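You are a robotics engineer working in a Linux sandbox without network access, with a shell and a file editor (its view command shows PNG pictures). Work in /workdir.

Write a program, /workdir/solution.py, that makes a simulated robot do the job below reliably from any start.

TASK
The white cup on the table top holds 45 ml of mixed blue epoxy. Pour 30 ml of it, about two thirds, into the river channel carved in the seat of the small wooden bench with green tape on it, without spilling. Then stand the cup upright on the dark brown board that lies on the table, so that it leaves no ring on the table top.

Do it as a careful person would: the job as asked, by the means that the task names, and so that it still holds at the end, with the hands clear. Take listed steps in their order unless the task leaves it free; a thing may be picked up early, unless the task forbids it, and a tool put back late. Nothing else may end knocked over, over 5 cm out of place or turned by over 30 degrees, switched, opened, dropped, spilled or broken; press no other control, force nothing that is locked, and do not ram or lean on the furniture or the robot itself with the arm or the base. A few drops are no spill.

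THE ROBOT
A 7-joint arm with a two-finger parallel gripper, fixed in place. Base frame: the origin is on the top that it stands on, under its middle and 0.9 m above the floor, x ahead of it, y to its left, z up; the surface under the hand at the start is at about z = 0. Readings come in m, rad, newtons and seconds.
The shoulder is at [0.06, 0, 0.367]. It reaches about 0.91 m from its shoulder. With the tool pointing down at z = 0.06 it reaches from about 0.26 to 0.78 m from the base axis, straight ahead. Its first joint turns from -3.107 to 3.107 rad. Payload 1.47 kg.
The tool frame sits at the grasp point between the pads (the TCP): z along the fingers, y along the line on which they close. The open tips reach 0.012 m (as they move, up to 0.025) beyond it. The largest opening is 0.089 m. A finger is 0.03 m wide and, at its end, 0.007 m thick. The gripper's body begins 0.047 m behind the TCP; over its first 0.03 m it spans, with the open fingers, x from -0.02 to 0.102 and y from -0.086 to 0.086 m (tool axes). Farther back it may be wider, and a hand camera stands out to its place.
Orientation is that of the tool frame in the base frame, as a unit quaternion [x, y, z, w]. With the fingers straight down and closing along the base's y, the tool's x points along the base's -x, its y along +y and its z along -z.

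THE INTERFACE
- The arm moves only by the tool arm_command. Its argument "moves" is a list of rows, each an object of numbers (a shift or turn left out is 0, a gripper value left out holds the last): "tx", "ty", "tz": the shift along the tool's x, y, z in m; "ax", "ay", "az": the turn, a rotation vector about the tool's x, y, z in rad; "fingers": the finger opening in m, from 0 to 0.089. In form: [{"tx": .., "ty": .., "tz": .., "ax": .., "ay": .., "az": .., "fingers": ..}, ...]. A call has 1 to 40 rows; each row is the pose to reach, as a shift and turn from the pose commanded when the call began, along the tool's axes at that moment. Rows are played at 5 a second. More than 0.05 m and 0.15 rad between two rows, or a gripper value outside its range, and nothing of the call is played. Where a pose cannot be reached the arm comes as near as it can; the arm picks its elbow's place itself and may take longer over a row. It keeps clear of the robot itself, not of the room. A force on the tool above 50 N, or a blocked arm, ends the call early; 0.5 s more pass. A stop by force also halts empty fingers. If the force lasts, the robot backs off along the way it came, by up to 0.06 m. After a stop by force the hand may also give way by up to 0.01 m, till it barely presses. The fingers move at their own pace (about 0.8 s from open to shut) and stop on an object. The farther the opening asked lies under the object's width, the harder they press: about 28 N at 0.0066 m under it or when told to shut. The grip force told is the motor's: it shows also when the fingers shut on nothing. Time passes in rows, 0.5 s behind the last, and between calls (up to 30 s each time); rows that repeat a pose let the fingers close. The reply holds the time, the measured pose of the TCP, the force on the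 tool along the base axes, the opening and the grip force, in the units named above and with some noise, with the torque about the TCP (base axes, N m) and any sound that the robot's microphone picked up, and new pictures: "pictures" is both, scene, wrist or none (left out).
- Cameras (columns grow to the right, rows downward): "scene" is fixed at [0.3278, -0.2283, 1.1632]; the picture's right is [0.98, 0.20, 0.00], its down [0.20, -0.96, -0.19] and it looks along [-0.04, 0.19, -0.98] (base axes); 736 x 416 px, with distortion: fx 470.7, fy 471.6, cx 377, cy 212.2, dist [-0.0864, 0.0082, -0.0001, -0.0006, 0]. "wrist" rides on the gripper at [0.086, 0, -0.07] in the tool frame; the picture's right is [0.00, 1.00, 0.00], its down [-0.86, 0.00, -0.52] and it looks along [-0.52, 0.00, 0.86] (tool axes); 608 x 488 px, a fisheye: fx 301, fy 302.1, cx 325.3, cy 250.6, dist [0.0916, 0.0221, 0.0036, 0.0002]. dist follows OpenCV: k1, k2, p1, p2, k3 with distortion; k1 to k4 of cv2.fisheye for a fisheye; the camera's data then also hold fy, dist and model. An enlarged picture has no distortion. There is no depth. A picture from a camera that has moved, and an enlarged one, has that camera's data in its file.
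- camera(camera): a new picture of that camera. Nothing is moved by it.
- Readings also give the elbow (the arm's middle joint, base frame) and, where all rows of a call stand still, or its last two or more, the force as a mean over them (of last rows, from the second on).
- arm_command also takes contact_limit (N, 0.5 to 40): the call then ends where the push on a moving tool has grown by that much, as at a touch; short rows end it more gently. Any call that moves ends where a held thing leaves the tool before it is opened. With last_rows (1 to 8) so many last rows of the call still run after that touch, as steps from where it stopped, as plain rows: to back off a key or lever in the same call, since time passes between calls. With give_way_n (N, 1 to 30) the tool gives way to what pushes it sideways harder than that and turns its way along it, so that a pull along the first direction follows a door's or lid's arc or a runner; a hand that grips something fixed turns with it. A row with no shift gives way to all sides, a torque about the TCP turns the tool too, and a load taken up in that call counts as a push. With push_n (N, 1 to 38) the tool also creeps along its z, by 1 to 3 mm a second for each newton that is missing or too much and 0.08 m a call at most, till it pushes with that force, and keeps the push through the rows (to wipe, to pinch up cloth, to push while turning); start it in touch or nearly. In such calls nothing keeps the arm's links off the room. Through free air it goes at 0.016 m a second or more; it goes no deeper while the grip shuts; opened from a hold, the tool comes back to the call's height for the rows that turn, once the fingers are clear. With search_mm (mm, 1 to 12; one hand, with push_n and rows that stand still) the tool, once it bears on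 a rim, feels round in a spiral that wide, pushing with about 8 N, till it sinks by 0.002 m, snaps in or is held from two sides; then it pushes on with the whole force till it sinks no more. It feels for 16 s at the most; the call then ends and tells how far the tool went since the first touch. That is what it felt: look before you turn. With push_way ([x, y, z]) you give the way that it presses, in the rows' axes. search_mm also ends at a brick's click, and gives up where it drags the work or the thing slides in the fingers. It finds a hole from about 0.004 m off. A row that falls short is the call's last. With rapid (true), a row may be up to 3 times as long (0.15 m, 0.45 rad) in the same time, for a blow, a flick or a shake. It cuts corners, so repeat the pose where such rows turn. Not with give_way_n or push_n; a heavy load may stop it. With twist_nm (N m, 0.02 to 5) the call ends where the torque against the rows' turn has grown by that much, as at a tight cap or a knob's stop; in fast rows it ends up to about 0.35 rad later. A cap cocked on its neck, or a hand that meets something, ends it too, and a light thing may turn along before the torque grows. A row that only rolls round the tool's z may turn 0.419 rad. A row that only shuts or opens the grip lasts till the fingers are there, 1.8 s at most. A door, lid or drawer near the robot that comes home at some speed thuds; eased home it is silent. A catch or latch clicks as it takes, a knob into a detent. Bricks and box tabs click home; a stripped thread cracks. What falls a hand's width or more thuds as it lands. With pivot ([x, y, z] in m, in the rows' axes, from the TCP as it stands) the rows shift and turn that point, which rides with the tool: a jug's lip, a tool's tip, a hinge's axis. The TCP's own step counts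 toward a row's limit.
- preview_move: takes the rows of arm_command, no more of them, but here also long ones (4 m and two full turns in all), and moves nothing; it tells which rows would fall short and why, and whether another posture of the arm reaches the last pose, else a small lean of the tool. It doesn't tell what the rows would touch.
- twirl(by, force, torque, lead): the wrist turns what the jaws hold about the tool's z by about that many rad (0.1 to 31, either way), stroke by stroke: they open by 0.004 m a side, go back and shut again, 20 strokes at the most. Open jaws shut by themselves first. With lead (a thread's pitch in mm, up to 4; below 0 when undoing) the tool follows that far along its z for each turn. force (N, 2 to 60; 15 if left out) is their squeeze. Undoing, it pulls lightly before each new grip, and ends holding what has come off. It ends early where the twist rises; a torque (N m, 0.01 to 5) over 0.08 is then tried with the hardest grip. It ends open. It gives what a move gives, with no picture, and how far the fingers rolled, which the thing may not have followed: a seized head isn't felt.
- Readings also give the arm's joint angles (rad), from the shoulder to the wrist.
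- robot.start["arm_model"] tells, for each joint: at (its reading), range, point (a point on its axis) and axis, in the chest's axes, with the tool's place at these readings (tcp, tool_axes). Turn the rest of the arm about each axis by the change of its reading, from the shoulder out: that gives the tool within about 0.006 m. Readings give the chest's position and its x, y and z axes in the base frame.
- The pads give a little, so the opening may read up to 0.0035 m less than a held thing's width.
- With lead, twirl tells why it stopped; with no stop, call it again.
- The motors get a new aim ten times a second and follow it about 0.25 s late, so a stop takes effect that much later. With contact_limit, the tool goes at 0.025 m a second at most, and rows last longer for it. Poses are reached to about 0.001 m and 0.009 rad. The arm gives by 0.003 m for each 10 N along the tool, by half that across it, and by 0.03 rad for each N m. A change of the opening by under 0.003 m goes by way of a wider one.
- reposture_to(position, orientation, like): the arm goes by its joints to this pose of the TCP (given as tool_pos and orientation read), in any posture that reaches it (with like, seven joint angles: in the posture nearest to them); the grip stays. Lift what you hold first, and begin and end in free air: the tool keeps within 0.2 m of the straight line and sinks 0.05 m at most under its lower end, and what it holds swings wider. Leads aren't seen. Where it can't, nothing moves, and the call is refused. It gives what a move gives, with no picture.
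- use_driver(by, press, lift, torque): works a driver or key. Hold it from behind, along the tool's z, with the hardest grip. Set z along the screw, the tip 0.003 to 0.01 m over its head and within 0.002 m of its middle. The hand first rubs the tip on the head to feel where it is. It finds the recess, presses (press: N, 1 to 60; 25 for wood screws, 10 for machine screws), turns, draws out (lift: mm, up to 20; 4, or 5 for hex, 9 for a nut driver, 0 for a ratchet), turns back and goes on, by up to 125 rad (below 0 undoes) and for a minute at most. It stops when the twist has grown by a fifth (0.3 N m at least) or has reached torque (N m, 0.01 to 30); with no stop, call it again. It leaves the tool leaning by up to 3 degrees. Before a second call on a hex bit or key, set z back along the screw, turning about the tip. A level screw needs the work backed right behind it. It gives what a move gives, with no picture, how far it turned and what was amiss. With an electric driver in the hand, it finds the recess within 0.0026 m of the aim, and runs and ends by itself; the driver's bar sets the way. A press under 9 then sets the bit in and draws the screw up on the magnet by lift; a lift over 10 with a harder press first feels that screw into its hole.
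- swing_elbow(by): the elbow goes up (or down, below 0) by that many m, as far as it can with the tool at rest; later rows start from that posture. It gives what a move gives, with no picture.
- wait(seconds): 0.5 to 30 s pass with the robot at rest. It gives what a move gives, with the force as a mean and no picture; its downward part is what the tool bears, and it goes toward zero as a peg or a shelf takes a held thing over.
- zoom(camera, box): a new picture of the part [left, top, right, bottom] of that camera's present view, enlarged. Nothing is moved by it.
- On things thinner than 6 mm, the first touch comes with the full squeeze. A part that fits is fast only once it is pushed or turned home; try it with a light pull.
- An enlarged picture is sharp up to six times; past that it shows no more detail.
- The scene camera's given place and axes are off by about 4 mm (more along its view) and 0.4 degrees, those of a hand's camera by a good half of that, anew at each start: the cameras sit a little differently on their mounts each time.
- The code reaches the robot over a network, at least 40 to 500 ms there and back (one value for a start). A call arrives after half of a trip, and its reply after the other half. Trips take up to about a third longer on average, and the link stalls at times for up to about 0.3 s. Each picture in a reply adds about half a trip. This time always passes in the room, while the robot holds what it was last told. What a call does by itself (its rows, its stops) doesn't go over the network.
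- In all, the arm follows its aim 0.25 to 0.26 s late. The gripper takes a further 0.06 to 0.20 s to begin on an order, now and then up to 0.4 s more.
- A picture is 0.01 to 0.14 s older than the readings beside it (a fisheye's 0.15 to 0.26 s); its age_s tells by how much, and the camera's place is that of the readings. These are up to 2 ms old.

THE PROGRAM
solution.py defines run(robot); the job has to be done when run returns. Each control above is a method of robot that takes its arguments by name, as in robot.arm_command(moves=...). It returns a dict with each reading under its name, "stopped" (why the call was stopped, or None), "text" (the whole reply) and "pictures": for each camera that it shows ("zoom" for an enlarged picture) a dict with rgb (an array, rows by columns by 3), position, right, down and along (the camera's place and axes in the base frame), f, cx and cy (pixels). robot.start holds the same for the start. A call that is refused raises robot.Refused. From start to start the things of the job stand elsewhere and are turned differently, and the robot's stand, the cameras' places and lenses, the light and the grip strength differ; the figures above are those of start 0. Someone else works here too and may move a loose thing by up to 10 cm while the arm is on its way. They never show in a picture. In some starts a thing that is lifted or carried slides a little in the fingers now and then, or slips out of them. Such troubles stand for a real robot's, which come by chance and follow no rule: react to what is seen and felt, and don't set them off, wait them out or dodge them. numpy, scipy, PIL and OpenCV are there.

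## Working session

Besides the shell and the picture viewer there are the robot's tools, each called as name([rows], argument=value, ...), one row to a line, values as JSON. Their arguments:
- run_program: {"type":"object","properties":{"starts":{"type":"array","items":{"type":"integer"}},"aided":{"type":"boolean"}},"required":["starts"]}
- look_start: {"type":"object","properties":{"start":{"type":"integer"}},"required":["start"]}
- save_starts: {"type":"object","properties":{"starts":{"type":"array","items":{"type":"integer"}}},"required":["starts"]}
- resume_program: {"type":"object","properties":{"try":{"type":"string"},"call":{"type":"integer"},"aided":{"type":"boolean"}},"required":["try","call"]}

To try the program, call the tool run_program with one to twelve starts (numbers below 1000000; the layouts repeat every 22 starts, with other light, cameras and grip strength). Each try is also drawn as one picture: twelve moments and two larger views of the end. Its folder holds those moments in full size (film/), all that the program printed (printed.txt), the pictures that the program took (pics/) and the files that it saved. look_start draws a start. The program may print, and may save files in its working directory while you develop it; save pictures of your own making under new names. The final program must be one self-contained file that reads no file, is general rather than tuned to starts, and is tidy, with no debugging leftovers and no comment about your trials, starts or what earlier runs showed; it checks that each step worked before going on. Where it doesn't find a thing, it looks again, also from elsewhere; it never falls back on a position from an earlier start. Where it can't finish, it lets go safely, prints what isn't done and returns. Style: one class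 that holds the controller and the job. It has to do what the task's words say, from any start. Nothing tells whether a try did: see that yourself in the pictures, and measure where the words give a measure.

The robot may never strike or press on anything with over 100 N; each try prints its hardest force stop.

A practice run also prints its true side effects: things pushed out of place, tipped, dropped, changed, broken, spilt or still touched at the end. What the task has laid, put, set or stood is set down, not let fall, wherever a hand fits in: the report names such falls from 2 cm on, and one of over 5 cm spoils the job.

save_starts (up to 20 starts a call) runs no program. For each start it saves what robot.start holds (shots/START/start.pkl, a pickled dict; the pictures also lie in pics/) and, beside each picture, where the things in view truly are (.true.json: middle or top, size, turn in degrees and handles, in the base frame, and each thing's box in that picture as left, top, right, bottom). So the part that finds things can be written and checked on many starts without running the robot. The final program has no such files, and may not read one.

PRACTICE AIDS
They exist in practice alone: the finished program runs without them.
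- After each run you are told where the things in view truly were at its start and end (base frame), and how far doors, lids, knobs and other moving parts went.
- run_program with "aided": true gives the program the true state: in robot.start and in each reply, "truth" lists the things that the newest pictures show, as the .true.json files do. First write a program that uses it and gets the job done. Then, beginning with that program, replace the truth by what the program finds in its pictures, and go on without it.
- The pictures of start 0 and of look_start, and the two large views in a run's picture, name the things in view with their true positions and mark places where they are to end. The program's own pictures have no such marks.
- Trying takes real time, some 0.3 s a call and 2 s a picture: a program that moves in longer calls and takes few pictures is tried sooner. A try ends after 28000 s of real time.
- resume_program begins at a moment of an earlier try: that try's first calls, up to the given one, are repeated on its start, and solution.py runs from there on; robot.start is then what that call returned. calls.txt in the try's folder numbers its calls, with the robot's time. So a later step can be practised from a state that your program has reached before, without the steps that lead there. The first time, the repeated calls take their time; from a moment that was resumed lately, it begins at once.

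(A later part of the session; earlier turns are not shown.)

```bash
cd /workdir && cat src/d_class* src/e_plan*
```

```text
# ---------------------------------------------------------------- the controller and the job

class EpoxyJob:
    """Moves the arm, looks, plans and does the job.

    A step that fails raises RuntimeError and is tried again; a thing that can't be found from
    anywhere raises LookupError and ends the job.
    """

    def __init__(self, robot):
        self.robot = robot
        self.arm = read_arm(robot.start)
        self.read(robot.start)
        self.cup = self.bench = self.board = None
        self.lost = {"cup", "bench", "board"}
        self.seen_full, self.seen_free = np.zeros((2, *ROOM_SHAPE), bool)
        self.clutter = np.ones(ROOM_SHAPE)
        self.camera_offsets = []
        self.hold = None
        self.volume, self.volume_bias = FULL_ML, 0.0
        self.on_board = False

    # ------------------------------------------------------------ moving

    def read(self, reply):
        self.reply = reply
        self.position = np.array(reply["tool_pos"], float)
        self.orientation = Rotation.from_quat(reply["orientation"]).as_matrix()
        self.joints = np.array(reply["joint angles"], float)

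    def play(self, positions, orientations, **options):
        """One call that passes through these poses, a row for each."""
        shifts = (positions - self.position) @ self.orientation
        turns = Rotation.from_matrix(self.orientation.T @ orientations).as_rotvec()
        rows = [dict(zip(("tx", "ty", "tz", "ax", "ay", "az"), map(float, row)))
                for row in np.hstack([shifts, turns])]
        self.read(self.robot.arm_command(moves=rows, **options))
        return self.reply["stopped"]

    def try_move(self, path, stride=0.035, swing=0.1, **options):
        """Follow a path with eased starts and stops. Gives the reason if it ends early."""
        positions = np.vstack([self.position, np.reshape(path[0], (-1, 3))])
        turns = Rotation.from_matrix(np.vstack([[self.orientation], np.reshape(path[1], (-1, 3, 3))]))
        lengths = np.maximum(np.linalg.norm(np.diff(positions, axis=0), axis=1) / stride,
                             (turns[:-1].inv() * turns[1:]).magnitude() / swing)
        run = np.r_[0, np.cumsum(lengths + 1e-6)]
        ends = np.linspace(0, run[-1], 1 + int(np.ceil(run[-1] / 36)))
        for begin, end in zip(ends, ends[1:]):
            count = int(np.ceil(end - begin)) + 3
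            pace = np.minimum(np.minimum(np.arange(count), np.arange(count)[::-1]) + 1, 3)
            at = np.minimum(begin + (end - begin) * np.cumsum(pace) / pace.sum(), end)
            stopped = self.play(np.stack([np.interp(at, run, axis) for axis in positions.T], 1),
                                Slerp(run, turns)(at).as_matrix(), **options)
            if stopped:
                return stopped
        if np.linalg.norm(self.position - positions[-1]) > 0.015:
            return "it fell short of its goal"
        return None

    def move(self, path, **options):
        """Follow a path to its end, with the cup still in the fingers if it was there."""
        stopped = self.try_move(path, **options)
        if stopped:
            raise RuntimeError(f"the arm stopped: {stopped}")
        self.check_grip()

    def grip(self, opening):
        self.read(self.robot.arm_command(moves=[{"fingers": opening}] * 5))

    def pause(self, seconds):
        self.read(self.robot.wait(seconds=seconds))

    def holding(self):
        return self.reply["grip_force"] > 1.5 and SHUT - 0.002 < self.reply["finger_gap"] < OPEN - 0.004

    def check_grip(self):
        if self.hold is not None and not self.holding():
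            raise RuntimeError("the cup is not in the fingers")

    def cup_pose(self):
        """Foot and attitude of the cup in the hand."""
        attitude = self.orientation @ self.hold[1].T
        return self.position - attitude @ self.hold[0], attitude

    def carrying(self):
        """Foot and facing of the upright cup in the hand."""
        foot, attitude = self.cup_pose()
        return foot, np.arctan2(-attitude[0, 1], attitude[1, 1])

    def hand(self):
        return HAND if self.hold is None else hand_with_cup(self.hold)

    # ------------------------------------------------------------ looking

    def look(self, camera, box=None):
        """A view from this camera, or an enlarged part of it."""
        if box is None:
            picture = self.robot.camera(camera=camera)["pictures"][camera]
        else:
            picture = self.robot.zoom(camera=camera, box=box)["pictures"]["zoom"]
        hand = HAND if self.hold is None else hand_with_cup(self.hold, np.vstack([CUP_BALLS, MOUTH]))
        middles, radii = body_balls(self.arm, self.joints[None], hand)
        view = make_view(picture, middles[0], radii)
        if camera == "wrist":
            if box is None and self.hold is None:
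                self.camera_offsets.append(finger_offset(view, self.position, self.orientation))
            view["position"] -= np.median(self.camera_offsets or [0]) * self.orientation[:, 1]
        return view

    def look_closer(self, view, points):
        box = box_round(view, points)
        if box is None:
            raise RuntimeError("the cup is out of the hand camera's sight")
        return self.look("wrist", box)

    def find(self, name, view):
        """The place of the bench, the board or the standing cup in a view, or None."""
        if name == "cup":
            for base in (0.0, BOARD_HEIGHT):
                foot = spot_cup(view, self.volume, base)
                if foot is not None and (base > 0) == (
                        self.board is not None and box_distance(foot, self.board, BOARD_HALF, 1) < 0):
                    return foot
            return None
        spot, fit = (spot_bench, fit_bench) if name == "bench" else (spot_board, fit_board)
        for guess in (spot(view), getattr(self, name)):
            place = None if guess is None else fit(view, guess, 70)
            if place is not None:
                return place
        return None

    def look_round(self, *names):
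        """Bring these things' places and the clutter up to date, as far as they show from here."""
        views = [self.look("scene"), self.look("wrist")]
        for name in sorted(names):
            places = (self.find(name, view) for view in (views[::-1] if name == "cup" else views))
            place = next((place for place in places if place is not None), None)
            if place is not None:
                setattr(self, name, place)
                self.lost.discard(name)
        self.map_clutter(views)

    def map_clutter(self, views):
        """A cell counts as full where it seemed so in some view, and no view saw through it."""
        cells = ROOM_CORNER + ROOM_CELL * np.moveaxis(np.indices(ROOM_SHAPE), 0, -1)
        flat = cells.reshape(ROOM_SHAPE[0], -1, 3)
        for view in views:
            seen = visible(view, flat).reshape(ROOM_SHAPE)
            heights = sample(view, clutter_heights(view, self.board), flat).reshape(ROOM_SHAPE)
            self.seen_full |= seen & (heights > cells[..., 2])
            self.seen_free |= seen & (heights <= cells[..., 2])
        if self.hold is None and self.cup is not None:
            self.seen_free |= post_distance(cells, self.cup, RIM_RADIUS + 0.005, 0, 1) < 0
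        full = self.seen_full & ~self.seen_free
        if full.any():
            self.clutter = ndimage.distance_transform_edt(~full) * ROOM_CELL

    def survey(self, *names):
        """Look for these things, and swing the arm round to look again while any is missing."""
        self.look_round(*names)
        shoulder = self.arm["points"][0] * (1, 1, 0)
        for bearing in (0.8, 0.0, -0.8, -1.5, 1.5):
            missing = self.lost.intersection(names)
            if not missing:
                return
            turns = about_z(np.linspace(0, bearing - np.arctan2(*(self.position - shoulder)[1::-1]), 12))
            path = (shoulder + turns @ (self.position - shoulder))[None], (turns @ self.orientation)[None]
            if np.isfinite(self.follow(self.joints, path, self.hand())[1][0]):
                self.move(path)
                self.look_round(*missing)
        if self.lost.intersection(names):
            raise LookupError("found no " + " and no ".join(sorted(self.lost.intersection(names))))

    def centre_cup(self):
        """The standing cup's place, to a millimetre, from the edge of its epoxy."""
        view = self.look("wrist")
        foot = self.find("cup", view)
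        if foot is None:
            raise RuntimeError("the cup does not show where it stood")
        level, radius = pool_of(self.volume)
        view = self.look_closer(view, foot + ring(radius + 0.015, level))
        sights = trace_pool(view, foot + level * UP, np.eye(3), radius, 0.001)
        if len(sights) >= 40:
            edge = on_plane(view["position"], sights, foot + level * UP, UP)
            shift, count = fit_circle(edge[:, :2], radius)
            if count >= 40:
                return foot + np.r_[shift, 0]
        raise RuntimeError("the epoxy in the cup does not show clearly")

    def gauge_cup(self):
        """Measure how the upright cup sits in the hand. Gives its content's reading and the view."""
        foot, attitude = self.cup_pose()
        level, radius = pool_of(self.volume)
        view = self.look("wrist")
        rim = trace_rim(view, foot + CUP_HEIGHT * attitude[:, 2], attitude)
        middle = pool_middle(view, foot + level * attitude[:, 2], self.volume)
        close = self.look_closer(view, middle + ring(0.04, 0))
        pool = trace_pool(close, middle, about_z(self.carrying()[1]), radius, 0.005)
        if min(len(rim), len(pool)) >= 50:
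            foot, attitude, reading, share = fit_cup(view["position"], rim, pool, foot, attitude, self.volume)
            if share > 0.5:
                self.hold = (self.position - foot) @ attitude, attitude.T @ self.orientation
                return reading, view
        raise RuntimeError("the cup does not show between the fingers")

    # ------------------------------------------------------------ planning

    def posture_cost(self, joints, hand, cup_place=None):
        """How tight these postures are against limits and things; infinite where they touch."""
        middles, radii = body_balls(self.arm, joints, hand)
        owner = np.r_[self.arm["owner"], np.full(len(hand), 6)]
        moving, link, far = owner > 0, (owner > 0) & (owner < 6), (owner > 3)

        def gap(distance, part):
            return (distance(middles[:, part]) - radii[part]).min(1)

        def apart(first, second):
            offsets = middles[:, first, None] - middles[:, None, second]
            return (np.linalg.norm(offsets, axis=-1) - radii[first, None] - radii[second]).min((1, 2))

        def things(points):
            distance = np.full(points.shape[:-1], 1.0)
            if self.bench is not None:
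                distance = box_distance(points, self.bench, SEAT_HALF + 0.003, SEAT_HEIGHT + 0.003)
            return distance

        def stand(points):
            return np.minimum.reduce([box_distance(points, *PLATE),
                                      post_distance(points, MAST, 0.03, 0, 0.8),
                                      post_distance(points, MAST, 0.08, 0.78, 0.95)])

        def clutter(points):
            cells = np.moveaxis((points - ROOM_CORNER) / ROOM_CELL, -1, 0)
            return ndimage.map_coordinates(self.clutter, cells, order=1, mode="nearest")

        links = np.minimum(gap(things, link), gap(lambda p: p[..., 2] - BOARD_HEIGHT, link))
        if cup_place is not None:
            links = np.minimum(links, gap(
                lambda p: post_distance(p, cup_place, RIM_RADIUS, 0, CUP_HEIGHT + BOARD_HEIGHT), link))
        fingers = gap(things, owner == 6)
        bare = (owner == 6) & (np.arange(len(owner)) < len(self.arm["owner"]) + len(HAND))
        itself = np.minimum.reduce([gap(stand, moving), apart(far, owner < 2),
                                    apart(bare, (owner > 1) & (owner < 5))])
        limit = np.minimum(joints - self.arm["limits"][:, 0], self.arm["limits"][:, 1] - joints).min(1)
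        bend = joints[:, 3] - STRAIGHT_ELBOW
        loose = gap(clutter, link | bare)
        cost = (4 * shortfall(links, 0.07) + 0.3 * shortfall(links, 0.17) + 2 * shortfall(fingers, 0.035)
                + 2 * shortfall(itself, 0.04) + 1.5 * shortfall(limit, 0.35) + shortfall(bend, 0.6)
                + shortfall(loose, 0.03))
        free = (links > 0.012) & (fingers > 0.008) & (itself > 0) & (limit > 0.04) & (bend > 0.08)
        return np.where(free, cost, np.inf)

    def follow(self, joints, path, hand, cup_place=None):
        """Play candidate paths on the arm's model. Gives the last postures and each path's cost."""
        count, steps = path[0].shape[:2]
        joints = np.array(np.broadcast_to(joints, (count, 7)))
        worst, travel = np.zeros(count), np.zeros(count)
        for step in range(steps):
            alive = np.flatnonzero(np.isfinite(worst))
            if not len(alive):
                break
            moved = joints[alive]
            for _ in range(4):
                motion, error = step_toward(self.arm, moved, path[0][alive, step], path[1][alive, step])
                moved = moved + motion
            stride = abs(moved - joints[alive]).max(1)
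            cost = self.posture_cost(moved, hand, cup_place) + 4 * np.maximum(stride - 0.35, 0)
            worst[alive] = np.maximum(worst[alive], np.where(error < 0.002, cost, np.inf))
            travel[alive] += stride
            joints[alive] = moved
        return joints, worst + 0.05 * travel

    def grasp_options(self):
        """Ways to take the cup, the best for each pitch first, with the postures that they need."""
        shoulder = self.arm["points"][0]
        foot = self.cup
        bearing = np.arctan2(*(foot - shoulder)[1::-1])
        seeds = np.array([(bearing - swing / 2, 0.5, swing, 1.8, roll, flex, 0)
                          for swing in (-1, 0, 1)
                          for roll, flex in ((0, -0.3), (-1.6, 0.9), (1.6, 0.9), (-1.3, -0.8),
                                             (1.3, -0.8), (0, 1.5))])
        facing = np.repeat(bearing + np.arange(-180, 180, 15) * DEG, len(seeds))
        feet = np.tile(foot, (len(facing), 1))
        options = []
        for pitch in (45 * DEG, 37 * DEG, 28 * DEG):
            hold = hold_at(pitch)
            leave = leave_path(hold, feet, facing)
            joints = np.tile(seeds, (len(facing) // len(seeds), 1))
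            for _ in range(40):
                motion, error = step_toward(self.arm, joints, leave[0][:, 0], leave[1][:, 0], 1e-3)
                joints = wrap(joints + motion)
            good = np.flatnonzero(error < 0.001)
            above, going = self.follow(joints[good], (leave[0][good], leave[1][good]), HAND, foot)
            lift = lift_path(hold, feet[good], facing[good], np.linspace(foot[2], CARRY_HEIGHT, 6))
            lifted, lifting = self.follow(joints[good], lift, hand_with_cup(hold))
            coming = np.max([self.posture_cost(self.joints + share * (above - self.joints), HAND, foot)
                             for share in np.linspace(0.15, 0.85, 6)], 0)
            costs = (going + 0.5 * lifting + 0.3 * (45 * DEG - pitch) + 0.2 * np.minimum(coming, 10)
                     + 0.01 * abs(above - self.joints).sum(1))
            options += [{"cost": cost, "pitch": pitch, "facing": face, "above": a, "lifted": b}
                        for cost, face, a, b in zip(costs, facing[good], above, lifted)
                        if np.isfinite(cost)]
        distinct = []
        for option in sorted(options, key=lambda option: option["cost"]):
            peers = [other for other in distinct if other["pitch"] == option["pitch"]]
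            if all(abs(option["lifted"] - other["lifted"]).max() > 0.35 for other in peers):
                distinct.append({**option, "rank": len(peers)})
        return sorted(distinct, key=lambda option: option["rank"])

    def pour_options(self, joints, hold, foot, facing, coarse=False):
        """Ways to pour from this carrying pose, best first."""
        shares = (0.2, 0.35, 0.52, 0.7) if coarse else (0.14, 0.2, 0.28, 0.36, 0.44, 0.52, 0.62, 0.72, 0.8)
        share, way, side = (a.ravel() for a in np.meshgrid(
            shares, np.arange(0, 360, 30 if coarse else 15) * DEG,
            np.linspace(-66, 66, 5 if coarse else 7) * DEG))
        local, run = along_channel(share)
        target = on_thing(self.bench, local, SEAT_HEIGHT)
        way = way + self.bench[2] + run
        tilt = tilt_path(hold, target, way, way - side, np.linspace(0, LAST_TILT, 8))
        wrists = tilt[0] - WRIST_LENGTH * tilt[1][..., 2] - self.arm["points"][0]
        near = np.flatnonzero(np.linalg.norm(wrists, axis=-1).max(1) < WRIST_REACH)
        share, way, side, run, target = (a[near] for a in (share, way, side, run, target))
        over = target - RIM_RADIUS * heading(way) + (CARRY_HEIGHT - SEAT_HEIGHT) * UP
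        hand = hand_with_cup(hold)
        carry = carry_path(hold, self.arm["points"][0], foot, facing, over, way - side)
        upright, carrying = self.follow(joints, carry, hand)
        good = np.flatnonzero(np.isfinite(carrying))
        costs = np.full(len(near), np.inf)
        costs[good] = carrying[good] + self.follow(
            upright[good], (tilt[0][near[good]], tilt[1][near[good]]), hand)[1]
        costs += (0.5 * (side / (90 * DEG)) ** 2 + 3 * (share - 0.48) ** 2
                  + 0.25 * np.sin(way - self.bench[2] - run) ** 2)
        return [{"cost": costs[i], "share": share[i], "way": way[i], "facing": way[i] - side[i],
                 "foot": over[i], "upright": upright[i]}
                for i in np.argsort(costs)[:12] if np.isfinite(costs[i])]

    def place_options(self, joints, hold, foot, facing, coarse=False):
        """Ways to stand the cup on the board from this carrying pose, best first."""
        along, to_facing = (a.ravel() for a in np.meshgrid(
            np.linspace(-0.14, 0.14, 5 if coarse else 15), np.arange(0, 360, 15) * DEG))
        spot = on_thing(self.board, np.stack([along, 0 * along], -1), BOARD_HEIGHT)
        over = spot + (CARRY_HEIGHT - BOARD_HEIGHT) * UP
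        down = join(carry_path(hold, self.arm["points"][0], foot, facing, over, to_facing),
                    lift_path(hold, spot, to_facing, np.linspace(CARRY_HEIGHT, BOARD_HEIGHT - 0.004, 7)))
        standing, costs = self.follow(joints, down, hand_with_cup(hold))
        good = np.flatnonzero(np.isfinite(costs))
        costs[good] += 0.5 * self.follow(
            standing[good], leave_path(hold, spot[good], to_facing[good]), HAND)[1]
        costs += 30 * along ** 2 + 0.2 * np.cos(to_facing - self.board[2]) ** 2
        return [{"cost": costs[i], "along": along[i], "facing": to_facing[i], "foot": over[i]}
                for i in np.argsort(costs)[:12] if np.isfinite(costs[i])]

    def plan_grasps(self):
        """Grasps from which the pour and the setting down can follow, best first."""
        plans = []
        for grasp in self.grasp_options()[:30]:
            best = min((plan["total"] for plan in plans), default=np.inf)
            if grasp["rank"] >= 2 and best < 2.5 or grasp["rank"] >= 4 and plans:
                break
            hold = hold_at(grasp["pitch"])
            pours = self.pour_options(grasp["lifted"], hold, np.r_[self.cup[:2], CARRY_HEIGHT],
                                      grasp["facing"], coarse=True)
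            for pour in pours[:2]:
                places = self.place_options(pour["upright"], hold, pour["foot"], pour["facing"], coarse=True)
                if places:
                    plans.append({**grasp, "total": grasp["cost"] + pour["cost"] + places[0]["cost"],
                                  "pour": pour, "place": places[0]})
                    break
        return sorted(plans, key=lambda plan: plan["total"])
```

```bash
cd /workdir && cat src/f_job* dev/h1.py
```

```text
    # ------------------------------------------------------------ taking the cup

    def go_above_cup(self):
        """Bring the open hand above the cup in a posture that suits the whole job; gives the plan."""
        for plan in self.plan_grasps():
            positions, orientations = leave_path(hold_at(plan["pitch"]), self.cup[None],
                                                 np.array([plan["facing"]]))
            try:
                self.read(self.robot.reposture_to(
                    position=positions[0, -1].tolist(), like=plan["above"].tolist(),
                    orientation=Rotation.from_matrix(orientations[0, -1]).as_quat().tolist()))
            except self.robot.Refused:
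                continue
            if not self.reply["stopped"] and abs(self.joints - plan["above"]).max() < 0.5:
                return plan
        raise RuntimeError("found no way to take the cup")

    def take_cup(self):
        self.lost.add("cup")
        self.survey("cup", "bench", "board")
        plan = self.go_above_cup()
        hold, facing = hold_at(plan["pitch"]), np.array([plan["facing"]])
        planned = self.cup
        self.look_round("cup", "bench", "board")
        path = backward(leave_path(hold, self.cup[None], facing))
        if (np.linalg.norm(self.cup - planned) > 0.04
                or self.follow(self.joints, path, HAND, self.cup)[1][0] > plan["cost"] + 0.6):
            raise RuntimeError("the way down to the cup has changed")
        self.move((path[0][0, :-2], path[1][0, :-2]))

        planned, self.cup = self.cup, self.centre_cup()
        if np.linalg.norm(self.cup - planned) > 0.025:
            raise RuntimeError("the cup has been moved")
        path = backward(leave_path(hold, self.cup[None], facing))
        self.move((path[0][0, -3:], path[1][0, -3:]), stride=0.005, contact_limit=4)
        self.close_on_cup(hold, facing[0])

        foot = self.carrying()[0]
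        self.move(lift_path(self.hold, foot[None], facing, [self.cup[2] + 0.02]), stride=0.006)
        self.move(lift_path(self.hold, foot[None], facing, [CARRY_HEIGHT]), stride=0.03)
        self.pause(1)
        self.gauge_cup()

    def close_on_cup(self, hold, facing):
        """With the open fingers round the cup: set them true, and grip it lightly."""
        self.hold = hold
        self.gauge_cup()
        self.cup = np.r_[self.cup_pose()[0][:2], self.cup[2]]
        self.hold = None
        self.move(tool_for(hold, self.cup, about_z(facing)), stride=0.003)
        self.grip(SHUT)
        self.hold, self.on_board = hold, False
        self.check_grip()
        self.volume_bias = self.gauge_cup()[0] - self.volume

    # ------------------------------------------------------------ pouring

    def excess(self):
        return self.volume - (FULL_ML - POUR_ML)

    def carry(self, foot, facing):
        self.move(carry_path(self.hold, self.arm["points"][0], *self.carrying(),
                             foot[None], np.array([facing])), stride=0.03)

    def go_over_bench(self):
        """Carry the cup to where it can be tipped over the channel; gives that way to pour."""
        self.survey("bench")
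        options = self.pour_options(self.joints, self.hold, *self.carrying())
        if not options:
            self.stand_cup()
            raise RuntimeError("the channel is out of reach with this grip")
        option = next((option for option in options[:4] if self.place_options(
            option["upright"], self.hold, option["foot"], option["facing"], coarse=True)), options[0])
        planned = self.bench
        self.carry(option["foot"], option["facing"])
        self.look_round("bench")
        if np.linalg.norm(self.bench[:2] - planned[:2]) > 0.025:
            raise RuntimeError("the bench has been moved")
        return option

    def tilt(self, option, start, end, swing):
        """Tip the cup from one tilt to another, with its lip over the channel all the way."""
        target = on_thing(self.bench, along_channel(option["share"])[0], SEAT_HEIGHT)
        self.move(tilt_path(self.hold, target[None], np.array([option["way"]]),
                            np.array([option["facing"]]), np.linspace(start, end, 8)[1:]),
                  stride=0.02, swing=swing)

    def take_aim(self):
        """With the cup half tipped: find the channel anew. Tells whether the cup sits as it did."""
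        view = self.look("wrist")
        place = fit_bench(view, self.bench, 40)
        if place is None:
            self.lost.add("bench")
            raise RuntimeError("the channel does not show under the cup")
        self.bench = place
        foot, attitude = self.cup_pose()
        mouth = foot + CUP_HEIGHT * attitude[:, 2]
        rim = on_plane(view["position"], trace_rim(view, mouth, attitude), mouth, attitude[:, 2]) @ attitude
        return len(rim) >= 50 and np.linalg.norm(fit_circle(rim[:, :2], RIM_RADIUS - 0.001)[0]) < 0.003

    def pour(self):
        """Pour in portions, and after each stand the cup up in the hand to see what is left."""
        option = self.go_over_bench()
        self.volume = min(self.gauge_cup()[0] - self.volume_bias, self.volume)
        extra = 0.0
        for _ in range(8):
            if self.excess() < TOLERANCE_ML:
                return
            self.tilt(option, 0, AIM_TILT, 0.08)
            if not self.take_aim():
                self.tilt(option, AIM_TILT, 0, 0.08)
                self.pause(2)
                self.gauge_cup()
                continue
            portion = min(self.excess(), 0.8 * self.excess() + 1)
            deepest = min(np.interp(self.volume - portion, LEFT_ML, TILTS) + extra, LAST_TILT)
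            onset = np.interp(self.volume, LEFT_ML, TILTS) - 4 * DEG
            self.tilt(option, AIM_TILT, onset, 0.05)
            self.tilt(option, onset, deepest, 0.005)
            self.pause(DWELL)
            tipped = self.orientation
            self.tilt(option, deepest, 55 * DEG, 0.05)
            self.pause(1.5)
            self.tilt(option, 55 * DEG, 0, 0.08)
            self.pause(2.5)
            self.volume = self.gauge_cup()[0] - self.volume_bias
            reached = np.arccos(tipped[2] @ self.hold[1][2])
            extra = np.clip(reached - np.interp(self.volume, LEFT_ML, TILTS), extra - 2 * DEG, extra + 2 * DEG)
        if self.excess() >= TOLERANCE_ML:
            raise RuntimeError("the pour did not come to its measure")

    # ------------------------------------------------------------ setting the cup down

    def stand_cup(self):
        """Stand the cup on the board, let go, and see that it stands there."""
        self.survey("board")
        options = self.place_options(self.joints, self.hold, *self.carrying())
        if not options:
            raise RuntimeError("the board is out of reach")
        local, facing = (options[0]["along"], 0), np.array([options[0]["facing"]])
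        planned = self.board
        self.carry(options[0]["foot"], facing[0])
        self.look_round("board")
        if np.linalg.norm(self.board[:2] - planned[:2]) > 0.025:
            raise RuntimeError("the board has been moved")
        for height in (0.04, 0.02):
            spot = on_thing(self.board, local, BOARD_HEIGHT)
            self.move(lift_path(self.hold, spot[None], facing, [BOARD_HEIGHT + height]), stride=0.03)
            place = fit_board(self.gauge_cup()[1], self.board, 14)
            if place is None:
                self.lost.add("board")
                raise RuntimeError("the board does not show under the cup")
            self.board = place
        self.set_down(on_thing(self.board, local, BOARD_HEIGHT), facing)
        self.cup = self.centre_cup()
        self.withdraw()
        if self.cup[2] == 0 or box_distance(self.cup, self.board, BOARD_HALF, 1) > 0.004 - FOOT_RADIUS:
            raise RuntimeError("the cup is not wholly on the board")
        self.on_board = True

    def set_down(self, spot, facing):
        """Lower the cup until it is felt to stand on the spot, open, and draw the fingers back."""
        self.move(lift_path(self.hold, spot[None], facing, [spot[2] + 0.012]), stride=0.005)
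        for _ in range(4):
            touched = self.try_move(lift_path(self.hold, spot[None], facing, [spot[2] - 0.012]),
                                    stride=0.0015, contact_limit=1.5)
            self.check_grip()
            if touched and self.cup_pose()[0][2] < spot[2] + 0.007:
                self.grip(OPEN)
                self.hold = None
                self.move((self.position - STANDOFF * self.orientation[:, 2], self.orientation), stride=0.01)
                return
        raise RuntimeError("the cup found no footing")

    def withdraw(self):
        rise = max(CLEAR_HEIGHT - self.position[2], 0)
        self.try_move((self.position + rise * UP, self.orientation))

    # ------------------------------------------------------------ the whole job

    def recover(self):
        """After a failed step: lift the cup upright if it is still held, else draw the hand clear."""
        self.pause(0.5)
        if self.hold is not None and self.holding():
            foot, attitude = self.cup_pose()
            facing = about_z(self.carrying()[1])
            lip = foot + attitude @ (0, 0, CUP_HEIGHT)
            self.try_move(tool_for(self.hold, np.r_[lip[:2], CARRY_HEIGHT], facing), stride=0.02, swing=0.06)
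            return
        self.hold = None
        self.grip(OPEN)
        if self.position[2] < CLEAR_HEIGHT - 0.01 and self.orientation[2, 2] < 0:
            self.try_move((self.position - STANDOFF * self.orientation[:, 2], self.orientation), stride=0.01)
        self.withdraw()

    def let_go(self):
        """Put a cup that is still held on the board, or else back where it stood."""
        def put_back():
            facing = self.carrying()[1]
            self.carry(np.r_[self.cup[:2], CARRY_HEIGHT], facing)
            self.set_down(self.cup, np.array([facing]))
            self.withdraw()

        for step in (self.stand_cup, put_back):
            if self.hold is not None:
                try:
                    step()
                except (RuntimeError, LookupError, self.robot.Refused):
                    self.recover()

    def run(self):
        for _ in range(10):
            try:
                if self.hold is None:
                    self.take_cup()
                if self.excess() >= TOLERANCE_ML:
                    self.pour()
                self.stand_cup()
                break
            except (RuntimeError, LookupError, self.robot.Refused) as trouble:
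                print(f"Trouble: {trouble}.")
                self.recover()
                if isinstance(trouble, LookupError):
                    break
        self.let_go()
        poured = FULL_ML - self.volume
        print(f"Poured about {poured:.0f} ml into the channel." if abs(poured - POUR_ML) < 3 else
              f"Not done: {POUR_ML:.0f} ml were to be poured; about {poured:.0f} ml were last seen gone.")
        print("The cup stands on the board." if self.on_board else "Not done: the cup is not on the board.")


def run(robot):
    EpoxyJob(robot).run()


# ---- development hooks
import pickle, time, traceback
SAY = open('say.txt', 'w') if __name__ != 'solution' or __import__('os').getcwd() != '/workdir' else None


class Spy:
    loud = True

    def __init__(self, robot):
        self.robot, self.start, self.Refused, self.truth, self.n, self.t = robot, robot.start, robot.Refused, {}, 0, 0
        self.log, self.gap, self.name = open('log.txt', 'w'), 1, 'start'
        self.note(robot.start)

    def note(self, r):
        for t in r.get('truth') or []:
            self.truth[t['name']] = t
        self.t = r.get('time_s', self.t)
        for l in r.get('text', '').split('\n'):
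            if 'heard' in l: print('   !!', self.n, l)
        if 'finger_gap' in r:
            if self.log: self.log.write(f"{self.n} {self.t} {self.name} gap {r['finger_gap']} f {r['grip_force']} pos {r['tool_pos']} F {r['ft_force']} {[(t['centre'], t['tilt']) for t in r.get('truth') or [] if 'cup' in t['name']]}\n"); self.log.flush()
            if self.loud and 0.06 < r['finger_gap'] < self.gap - 0.00025 < 0.08: print('   !! slide', self.n, self.t, self.gap, r['finger_gap'], r['grip_force'])
            self.gap = r['finger_gap']
        if self.loud and r.get('stopped') and 'as much as was asked' not in r['stopped']: print('   !! stopped', self.n, r['stopped'][:60])

    def __getattr__(self, name):
        def call(**k):
            self.n += 1; self.name = name
            r = getattr(self.robot, name)(**k)
            self.note(r)
            return r
        return call


def _err(j):
    T = j.robot.truth; o = ''
    def e(p, t, per):
        d = rotate(about_z(-t[2]), np.r_[(p - t)[:2], 0]) * 1000
        return f"{d[0]:.1f} {d[1]:.1f} {wrap(per * (p[2] - t[2])) / per / DEG:.1f}"
    if 'mixing cup' in T:
        t = T['mixing cup']
        if j.hold is not None:
            f, a = j.cup_pose(); o += f" held {np.round((f + a[:, 2] * .047 - t['centre']) * 1000, 1)} tilt {np.degrees(np.arccos(min(a[2, 2], 1))):.1f}/{t['tilt']}"
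        elif j.cup is not None:
            o += f" cup {np.round((j.cup + UP * .047 - t['centre']) * 1000, 1)}"
    if 'model bench' in T and j.bench is not None:
        t = T['model bench']; o += ' bench ' + e(j.bench, np.r_[t['centre'][:2], t['yaw'] * DEG], 1)
    if 'walnut offcut' in T and j.board is not None:
        t = T['walnut offcut']; o += ' board ' + e(j.board, np.r_[t['centre'][:2], (t['yaw'] + 90) * DEG], 2)
    return o


class Dev(EpoxyJob):
    def say(self, what):
        print(f"[{self.robot.n:3d} {self.robot.t:6.1f}] {what} | gap {self.reply['finger_gap']} f {self.reply['grip_force']} |{_err(self)}", file=SAY, flush=True)

    def look(self, camera, box=None):
        v = super().look(camera, box)
        pickle.dump({'view': {k: x for k, x in v.items() if k not in ('log', 'clear')}, 'pos': self.position, 'R': self.orientation, 'q': self.joints,
                     'hold': self.hold, 'bench': self.bench, 'board': self.board, 'cup': self.cup, 'volume': self.volume, 'truth': dict(self.robot.truth), 'camera': camera, 'box': box},
                    open(f'v{self.robot.n:03d}.pkl', 'wb'))
        return v

    def look_round(self, *n):
        super().look_round(*n); self.say(f'look_round {n} lost {self.lost} off {np.round(np.array(self.camera_offsets) * 1000, 1)}')

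    def go_above_cup(self):
        p = super().go_above_cup()
        self.say(f"above total {p['total']:.2f} cost {p['cost']:.2f} pitch {p['pitch'] / DEG:.0f} facing {p['facing'] / DEG:.0f} dq {np.round(self.joints - p['above'], 2)}"); return p

    def centre_cup(self):
        old = self.cup; self.cup = c = super().centre_cup(); self.say('centre_cup'); self.cup = old; return c

    def gauge_cup(self):
        r = super().gauge_cup()
        self.say(f"gauge {r[0]:.2f} bias {self.volume_bias:.2f} hold {np.round(self.hold[0] * 1000, 1)} up {np.round(self.hold[1][2], 3)}"); return r

    def go_over_bench(self):
        o = super().go_over_bench()
        self.say(f"over cost {o['cost']:.2f} share {o['share']} side {(o['way'] - o['facing']) / DEG:.0f} dq {np.round(self.joints - o['upright'], 2)}"); return o

    def take_aim(self):
        r = super().take_aim(); self.say(f'aim {r}'); return r

    def tilt(self, option, start, end, swing):
        super().tilt(option, start, end, swing)
        if swing < 0.01: self.say(f'tilt {end / DEG:.1f}')

    def set_down(self, spot, facing):
        self.say(f'set_down {np.round(spot, 4)}'); super().set_down(spot, facing); self.say('down')

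    def recover(self):
        print('   at', [f'{f.name}:{f.lineno}' for f in traceback.extract_tb(__import__('sys').exc_info()[2])]); super().recover(); self.say('recovered')


def run(robot):
    j = Dev(Spy(robot)); j.run(); j.say('end')
```

```bash
cd /workdir && cat dev/x6.py; for s in 0 6 12; do echo "=== $s"; cat runs/016_start$s/printed.txt | head -30; cut -c1-200 runs/016_start$s/say.txt | head -40; done
```

```text
class Exp(Dev):
    def rel(self):
        t = self.robot.truth['mixing cup']
        return f"rel {np.round((np.array(t['centre']) - self.position) @ self.orientation * 1000)} tilt {t['tilt']} z {t['centre'][2]}"

    def work(self):
        self.survey("cup", "bench", "board")
        plan = self.go_above_cup()
        hold, facing = hold_at(plan["pitch"]), np.array([plan["facing"]])
        for trial in range(6):
            self.cup = np.r_[self.robot.truth['mixing cup']['centre'][:2], 0]
            path = backward(leave_path(hold, self.cup[None], facing))
            if trial == 0: self.move((path[0][0, :-2], path[1][0, :-2]))
            self.move((path[0][0, -3:], path[1][0, -3:]), stride=0.012)
            self.move((path[0][0, -1:], path[1][0, -1:]), stride=0.012)
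            self.grip(SHUT); self.hold = hold
            print('grip', self.robot.t, self.reply['finger_gap'], self.reply['grip_force'], self.rel())
            foot = self.cup + 0.012 * UP; side = self.orientation[:, 1].copy()
            self.try_move(tool_for(hold, foot, about_z(facing[0])), stride=0.006)
            gap = 1
            for k in range(40):
                p, R = tool_for(hold, foot + side * 0.015 * (-1) ** k, about_z(facing[0]))
                st = self.play(np.linspace(self.position, p, 4)[1:], np.array([R] * 3))
                if abs(self.reply['finger_gap'] - gap) > 0.00015 or st:
                    print('  ', k, self.robot.t, self.reply['finger_gap'], self.reply['grip_force'], self.rel(), 'LEFT' if st else '')
                gap = self.reply['finger_gap']
                if st:
                    for _ in range(2):
                        self.pause(0.5); print('     ', self.robot.t, self.reply['finger_gap'], self.reply['grip_force'], self.rel())
                    if not self.holding(): break
            if self.holding():
                self.try_move((self.position - 0.02 * UP, self.orientation), stride=0.002, contact_limit=1.5)
            self.grip(OPEN); self.hold = None
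            self.try_move((self.position - STANDOFF * self.orientation[:, 2], self.orientation), stride=0.012)
            if self.robot.truth['mixing cup']['tilt'] > 5 or self.robot.t > 200: break


def run(robot):
    Exp(Spy(robot)).work()
Spy.loud = False
=== 0
[  2    0.0] look_round ('cup', 'bench', 'board') lost set() off [-0.2] | gap 0.0888 f 0.2 | cup [-0.4 -1.1  0. ] bench -3.8 -0.7 -0.2 board -0.5 0.5 0.4
[  3   14.5] above total 2.17 cost 1.20 pitch 45 facing 102 dq [-0.01 -0.    0.02  0.   -0.01 -0.01  0.01] | gap 0.0888 f 0.0 | cup [-0.4 -1.1  0. ] bench -3.8 -0.7 -0.2 board -0.5 0.5 0.4
[  5   14.5] look_round ('cup', 'bench', 'board') lost set() off [-0.2  0. ] | gap 0.0888 f 0.0 | cup [ -2.  -16.3   0. ] bench -3.8 -0.7 0.2 board 0.1 -0.5 0.6
[  8   20.7] centre_cup | gap 0.0888 f 0.1 | cup [ 1. -2. -0.] bench -3.8 -0.7 0.2 board 0.1 -0.5 0.6
[ 11   26.0] gauge 46.75 bias 0.00 hold [-15.1  -0.7  66. ] up [ 0.695 -0.001 -0.719] | gap 0.0888 f 0.0 | held [ 1.1 -2.1 -0.9] tilt 0.8/0 bench -3.8 -0.7 0.2 board 0.1 -0.5 0.6
[ 15   30.2] gauge 46.38 bias 0.00 hold [-16.4   0.4  67.2] up [ 0.706  0.007 -0.708] | gap 0.0745 f 9.6 | held [ 0.7 -2.1 -0.5] tilt 0.3/0 bench -3.8 -0.7 0.2 board 0.1 -0.5 0.6
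   !! slide 17 35.8 0.0745 0.0738 6.8
[ 20   37.4] gauge 47.00 bias 1.38 hold [-16.9   0.5  67.6] up [ 0.705  0.006 -0.709] | gap 0.0738 f 5.9 | held [ 1.1 -1.  -0.3] tilt 0.3/1 bench -3.8 -0.7 0.2 board 0.1 -0.5 0.6
[ 22   37.4] look_round ('bench',) lost set() off [-0.2  0.  -0.1] | gap 0.0738 f 5.9 | held [ 1.1 -1.  -0.3] tilt 0.3/1 bench -3.3 -0.7 -0.2 board 0.1 -0.5 0.6
   !! slide 23 48.4 0.0738 0.0732 4.6
[ 25   48.4] look_round ('bench',) lost set() off [-0.2  0.  -0.1] | gap 0.0732 f 4.6 | held [ 0.5 -3.2 -2.6] tilt 0.1/3 bench -4.3 -0.8 -0.4 board 0.1 -0.5 0.6
[ 25   48.4] over cost 0.81 share 0.52 side 0 dq [-0.03  0.    0.04 -0.   -0.01 -0.    0.01] | gap 0.0732 f 4.6 | held [ 0.5 -3.2 -2.6] tilt 0.1/3 bench -4.3 -0.8 -0.4 board 0.1 -0.5 0.6
[ 27   48.4] gauge 48.36 bias 1.38 hold [-19.4   1.2  65.2] up [ 0.729  0.028 -0.684] | gap 0.0732 f 4.6 | held [ 0.8 -1.4 -0.9] tilt 2.5/3 bench -4.3 -0.8 -0.4 board 0.1 -0.5 0.6
[ 29   54.9] aim True | gap 0.0732 f 5.4 | held [ 1.5 -2.1  0.3] tilt 44.7/45 bench -1.3 -0.3 -0.4 board 0.1 -0.5 0.6
[ 32   68.7] tilt 76.0 | gap 0.0732 f 4.7 | held [ 1.1 -1.3  1.5] tilt 75.7/76 bench -1.3 -0.3 -0.4 board 0.1 -0.5 0.6
   !! slide 36 86.5 0.0732 0.0718 0.1
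   !! stopped 36 stopped in row 16: the held thing left the tool; the command
Trouble: the arm stopped: stopped in row 16: the held thing left the tool; the commanded pose is now the measured one.
   at ['run:1312', 'pour:1219', 'tilt:1413', 'tilt:1179', 'move:789']
[ 40   93.7] recovered | gap 0.0886 f 0.0 | cup [ 281.   378.5 -197. ] bench -1.3 -0.3 -0.4 board 0.1 -0.5 0.6
[ 42   93.7] look_round ('cup', 'bench', 'board') lost set() off [-0.2  0.  -0.1  0.2] | gap 0.0886 f 0.0 | cup [  14.9   -6.1 -197. ] bench -1.3 -0.3 -0.4 board -7.0 -0.6 0.6
Trouble: found no way to take the cup.
   at ['run:1310', 'take_cup:1116', 'go_above_cup:1395', 'go_above_cup:1111']
[ 45  102.5] recovered | gap 0.0886 f 0.0 | cup [  14.9   -6.1 -197. ] bench -1.3 -0.3 -0.4 board -7.0 -0.6 0.6
[ 47  102.5] look_round ('cup', 'bench', 'board') lost set() off [-0.2  0.  -0.1  0.2  0.2] | gap 0.0886 f 0.0 | cup [  15.    -4.3 -197. ] bench -1.3 -0.3 -0.4 board -7.0 -0.6 0.6
Trouble: found no way to take the cup.
   at ['run:1310', 'take_cup:1116', 'go_above_cup:1395', 'go_above_cup:1111']
[ 50  111.7] recovered | gap 0.0886 f 0.1 | cup [  15.    -4.3 -197. ] bench -1.3 -0.3 -0.4 board -7.0 -0.6 0.6
[ 52  111.7] look_round ('cup', 'bench', 'board') lost set() off [-0.2  0.  -0.1  0.2  0.2  0.2] | gap 0.0886 f 0.1 | cup [  15.    -4.3 -197. ] bench -1.3 -0.3 -0.4 board -6.5 -0.6 0.6
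Trouble: found no way to take the cup.
=== 6
[  2    0.0] look_round ('cup', 'bench', 'board') lost set() off [-0.2] | gap 0.0886 f 0.1 | cup [1.3 6.1 0. ] bench -1.4 -1.4 0.5 board -1.0 1.5 1.0
[  3   13.4] above total 1.56 cost 0.33 pitch 37 facing 124 dq [ 0.01 -0.01 -0.01 -0.    0.01  0.   -0.01] | gap 0.0886 f 0.1 | cup [1.3 6.1 0. ] bench -1.4 -1.4 0.5 board -1.0 1.5 1.0
[  5   13.4] look_round ('cup', 'bench', 'board') lost set() off [-0.2 -0.6] | gap 0.0886 f 0.1 | cup [-1.7  0.9  0. ] bench -1.0 -0.8 0.3 board -1.0 1.5 1.0
[  8   19.8] centre_cup | gap 0.0886 f 0.0 | cup [ 0.6  0.5 -0. ] bench -1.0 -0.8 0.3 board -1.0 1.5 1.0
[ 11   24.9] gauge 45.77 bias 0.00 hold [-18.1   1.1  69.1] up [ 0.785 -0.004 -0.619] | gap 0.0886 f 0.1 | held [-1.1  2.1 -5.7] tilt 1.3/0 bench -1.0 -0.8 0.3 board -1.0 1.5 1.0
[ 15   30.3] gauge 44.47 bias 0.00 hold [-14.6   0.1  70.8] up [ 0.784 -0.007 -0.621] | gap 0.0748 f 7.3 | held [-1.   2.  -4.8] tilt 1.6/0 bench -1.0 -0.8 0.3 board -1.0 1.5 1.0
   !! slide 17 36.3 0.0748 0.0733 3.4
   !! stopped 17 stopped in row 11: the held thing left the tool; the command
Trouble: the arm stopped: stopped in row 11: the held thing left the tool; the commanded pose is now the measured one.
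   at ['run:1310', 'take_cup:1135', 'move:789']
[ 19   39.1] recovered | gap 0.0733 f 3.8 | held [ 1.9 -2.  -7.5] tilt 0.0/8 bench -1.0 -0.8 0.3 board -1.0 1.5 1.0
[ 21   39.1] look_round ('bench',) lost set() off [-0.2 -0.6 -0.6] | gap 0.0733 f 3.8 | held [ 1.9 -2.  -6.5] tilt 0.0/8 bench -1.0 -0.8 0.3 board -1.0 1.5 1.0
[ 24   46.1] look_round ('bench',) lost set() off [-0.2 -0.6 -0.6] | gap 0.0733 f 4.0 | held [ 1.9 -1.3 -6.9] tilt 0.2/8 bench -0.9 -1.3 0.3 board -1.0 1.5 1.0
[ 24   46.1] over cost 0.92 share 0.36 side 0 dq [ 0.01 -0.01 -0.01 -0.01  0.01  0.01  0.  ] | gap 0.0733 f 4.0 | held [ 1.9 -1.3 -6.9] tilt 0.2/8 bench -0.9 -1.3 0.3 board -1.0 1.5 1.0
[ 26   46.1] gauge 50.04 bias -0.53 hold [-21.6  -0.3  68.3] up [ 0.847 -0.016 -0.531] | gap 0.0733 f 4.0 | held [-0.6  2.4 -6.6] tilt 6.5/8 bench -0.9 -1.3 0.3 board -1.0 1.5 1.0
[ 28   53.1] aim True | gap 0.0733 f 3.8 | held [ 1.7 -2.5 -6.8] tilt 44.7/46 bench -6.9 -1.4 1.9 board -1.0 1.5 1.0
   !! slide 29 56.2 0.0733 0.0728 3.2
   !! stopped 30 stopped in row 5: the held thing left the tool; the commande
Trouble: the arm stopped: stopped in row 5: the held thing left the tool; the commanded pose is now the measured one.
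   at ['run:1312', 'pour:1214', 'tilt:1413', 'tilt:1179', 'move:789']
[ 34   65.4] recovered | gap 0.0889 f 0.1 | cup [ -47.3 -399.9 -188. ] bench -6.9 -1.4 1.9 board -1.0 1.5 1.0
[ 36   65.4] look_round ('cup', 'bench', 'board') lost {'cup'} off [-0.2 -0.6 -0.6 -0.4] | gap 0.0889 f 0.1 | cup [ -47.3 -399.9 -188. ] bench -0.4 -2.2 0.7 board -1.0 1.5 1.0
[ 39   70.9] look_round ('cup',) lost {'cup'} off [-0.2 -0.6 -0.6 -0.4 -0.9] | gap 0.0889 f 0.1 | cup [ -47.3 -399.9 -188. ] bench -0.4 -2.2 0.7 board -1.0 1.5 1.0
[ 42   76.7] look_round ('cup',) lost {'cup'} off [-0.2 -0.6 -0.6 -0.4 -0.9 -0.9] | gap 0.0889 f 0.0 | cup [ -47.3 -399.9 -188. ] bench -0.4 -2.2 0.7 board -1.0 1.5 1.0
[ 45   82.4] look_round ('cup',) lost {'cup'} off [-0.2 -0.6 -0.6 -0.4 -0.9 -0.9  0.4] | gap 0.0889 f 0.1 | cup [ -47.3 -399.9 -188. ] bench -0.4 -2.2 0.7 board -1.0 1.5 1.0
[ 48   87.7] look_round ('cup',) lost {'cup'} off [-0.2 -0.6 -0.6 -0.4 -0.9 -0.9  0.4  1. ] | gap 0.0889 f 0.1 | cup [ -47.3 -399.9 -188. ] bench -0.4 -2.2 0.7 board -1.0 1.5 1.0
[ 52  102.4] look_round ('cup',) lost {'cup'} off [-0.2 -0.6 -0.6 -0.4 -0.9 -0.9  0.4  1.  -0.1] | gap 0.0889 f 0.1 | cup [ -47.3 -399.9 -188. ] bench -0.4 -2.2 0.7 board -1.0 1.5 1.0
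Trouble: found no cup.
   at ['run:1310', 'take_cup:1115', 'survey:897']
[ 55  108.1] recovered | gap 0.0889 f 0.0 | cup [ -47.3 -399.9 -188. ] bench -0.4 -2.2 0.7 board -1.0 1.5 1.0
=== 12
[  2    0.0] look_round ('cup', 'bench', 'board') lost set() off [-0.5] | gap 0.0888 f 0.1 | cup [-0.4 -0.9  0. ] bench 2.5 4.7 -0.5 board -1.3 0.3 -0.5
[  3   11.5] above total 1.62 cost 0.33 pitch 45 facing -168 dq [ 0.04  0.   -0.06 -0.01  0.03 -0.01 -0.02] | gap 0.0888 f 0.0 | cup [-0.4 -0.9  0. ] bench 2.5 4.7 -0.5 board -1.3 0.3 -0.5
[  5   11.5] look_round ('cup', 'bench', 'board') lost set() off [-0.5 -0.1] | gap 0.0888 f 0.0 | cup [-2.  -1.2  0. ] bench 2.5 4.7 -0.5 board -1.3 0.3 -0.5
[  8   18.4] centre_cup | gap 0.0888 f 0.0 | cup [ 0.9  0.4 -0. ] bench 2.5 4.7 -0.5 board -1.3 0.3 -0.5
[ 11   23.8] gauge 46.76 bias 0.00 hold [-15.   -0.6  63.5] up [ 0.702 -0.003 -0.712] | gap 0.0888 f 0.1 | held [1.4 0.1 2. ] tilt 0.4/0 bench 2.5 4.7 -0.5 board -1.3 0.3 -0.5
[ 15   28.8] gauge 45.94 bias 0.00 hold [-16.6   0.   64.9] up [ 0.706 -0.006 -0.708] | gap 0.0746 f 7.9 | held [ 2.  -0.   2.1] tilt 0.2/0 bench 2.5 4.7 -0.5 board -1.3 0.3 -0.5
   !! slide 16 31.9 0.0746 0.074 6.2
[ 20   36.5] gauge 46.83 bias 0.94 hold [-16.5   0.   65.1] up [ 0.703 -0.009 -0.711] | gap 0.074 f 6.8 | held [1.6 0.4 2.2] tilt 0.3/0 bench 2.5 4.7 -0.5 board -1.3 0.3 -0.5
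[ 22   36.5] look_round ('bench',) lost set() off [-0.5 -0.1 -0.5] | gap 0.074 f 6.8 | held [1.6 0.4 2.2] tilt 0.3/0 bench 2.6 4.7 -0.5 board -1.3 0.3 -0.5
[ 25   45.5] look_round ('bench',) lost set() off [-0.5 -0.1 -0.5] | gap 0.074 f 6.5 | held [0.6 2.1 1. ] tilt 0.4/1 bench 3.3 5.1 -0.9 board -1.3 0.3 -0.5
[ 25   45.5] over cost 0.96 share 0.44 side -44 dq [ 0.02  0.01 -0.03 -0.02  0.03  0.   -0.02] | gap 0.074 f 6.5 | held [0.6 2.1 1. ] tilt 0.4/1 bench 3.3 5.1 -0.9 board -1.3 0.3 -0.5
[ 27   45.5] gauge 47.05 bias 0.94 hold [-16.8  -0.5  64.4] up [ 0.707 -0.008 -0.707] | gap 0.074 f 6.5 | held [1.1 1.8 2.6] tilt 0.7/1 bench 3.3 5.1 -0.9 board -1.3 0.3 -0.5
[ 29   52.9] aim True | gap 0.074 f 6.5 | held [-0.6 -0.1  3. ] tilt 44.7/45 bench 0.2 0.1 0.6 board -1.3 0.3 -0.5
[ 32   67.8] tilt 76.0 | gap 0.074 f 6.4 | held [-1.5 -0.7  2.3] tilt 76.1/76 bench 0.2 0.1 0.6 board -1.3 0.3 -0.5
[ 39   88.7] gauge 18.91 bias 0.94 hold [-16.4  -0.8  64.6] up [ 0.706 -0.009 -0.708] | gap 0.074 f 5.7 | held [0.8 1.4 2.5] tilt 0.0/0 bench 0.2 0.1 0.6 board -1.3 0.3 -0.5
   !! slide 40 93.2 0.074 0.0735 5.0
[ 41   93.2] aim True | gap 0.0735 f 5.0 | held [-0.4  1.6  4.8] tilt 45.0/46 bench -0.3 0.1 0.6 board -1.3 0.3 -0.5
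[ 43  101.8] tilt 77.1 | gap 0.0735 f 4.7 | held [-2.  -0.   4.1] tilt 77.2/78 bench -0.3 0.1 0.6 board -1.3 0.3 -0.5
[ 50  122.6] gauge 18.17 bias 0.94 hold [-19.   -0.9  64.4] up [ 0.719 -0.009 -0.695] | gap 0.0735 f 4.8 | held [1.6 1.4 2.3] tilt 1.0/1 bench -0.3 0.1 0.6 board -1.3 0.3 -0.5
[ 52  127.0] aim True | gap 0.0735 f 4.7 | held [-0.5  0.4  2.4] tilt 45.1/45 bench 1.2 0.6 1.0 board -1.3 0.3 -0.5
[ 54  136.4] tilt 78.9 | gap 0.0735 f 5.1 | held [-0.7 -1.2  2.9] tilt 78.8/79 bench 1.2 0.6 1.0 board -1.3 0.3 -0.5
   !! slide 56 146.8 0.0735 0.0711 0.0
   !! stopped 56 stopped in row 5: the held thing left the tool; the commande
Trouble: the arm stopped: stopped in row 5: the held thing left the tool; the commanded pose is now the measured one.
   at ['run:1312', 'pour:1217', 'tilt:1413', 'tilt:1179', 'move:789']
[ 60  154.7] recovered | gap 0.089 f 0.1 | cup [-311.9  125.2 -188. ] bench 1.2 0.6 1.0 board -1.3 0.3 -0.5
[ 62  154.7] look_round ('cup', 'bench', 'board') lost {'cup'} off [-0.5 -0.1 -0.5 -0.9] | gap 0.089 f 0.1 | cup [-311.9  125.2 -188. ] bench -1.2 -0.4 1.3 board -1.3 0.3 -0.5
[ 66  170.4] look_round ('cup',) lost {'cup'} off [-0.5 -0.1 -0.5 -0.9 -3. ] | gap 0.089 f 0.1 | cup [-289.9  116.2 -186. ] bench -1.2 -0.4 1.3 board -1.3 0.3 -0.5
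[ 69  177.0] look_round ('cup',) lost {'cup'} off [-0.5 -0.1 -0.5 -0.9 -3.  -1.8] | gap 0.089 f 0.0 | cup [-289.9  116.2 -186. ] bench -1.2 -0.4 1.3 board -1.3 0.3 -0.5
[ 72  183.8] look_round ('cup',) lost set() off [-0.5 -0.1 -0.5 -0.9 -3.  -1.8 -1.4] | gap 0.089 f 0.0 | cup [  47.6  -11.  -186. ] bench -1.2 -0.4 1.3 board -1.3 0.3 -0.5cut: runs/016_start0/say.txt: No such file or directory
cut: runs/016_start6/say.txt: No such file or directory
cut: runs/016_start12/say.txt: No such file or directory
```

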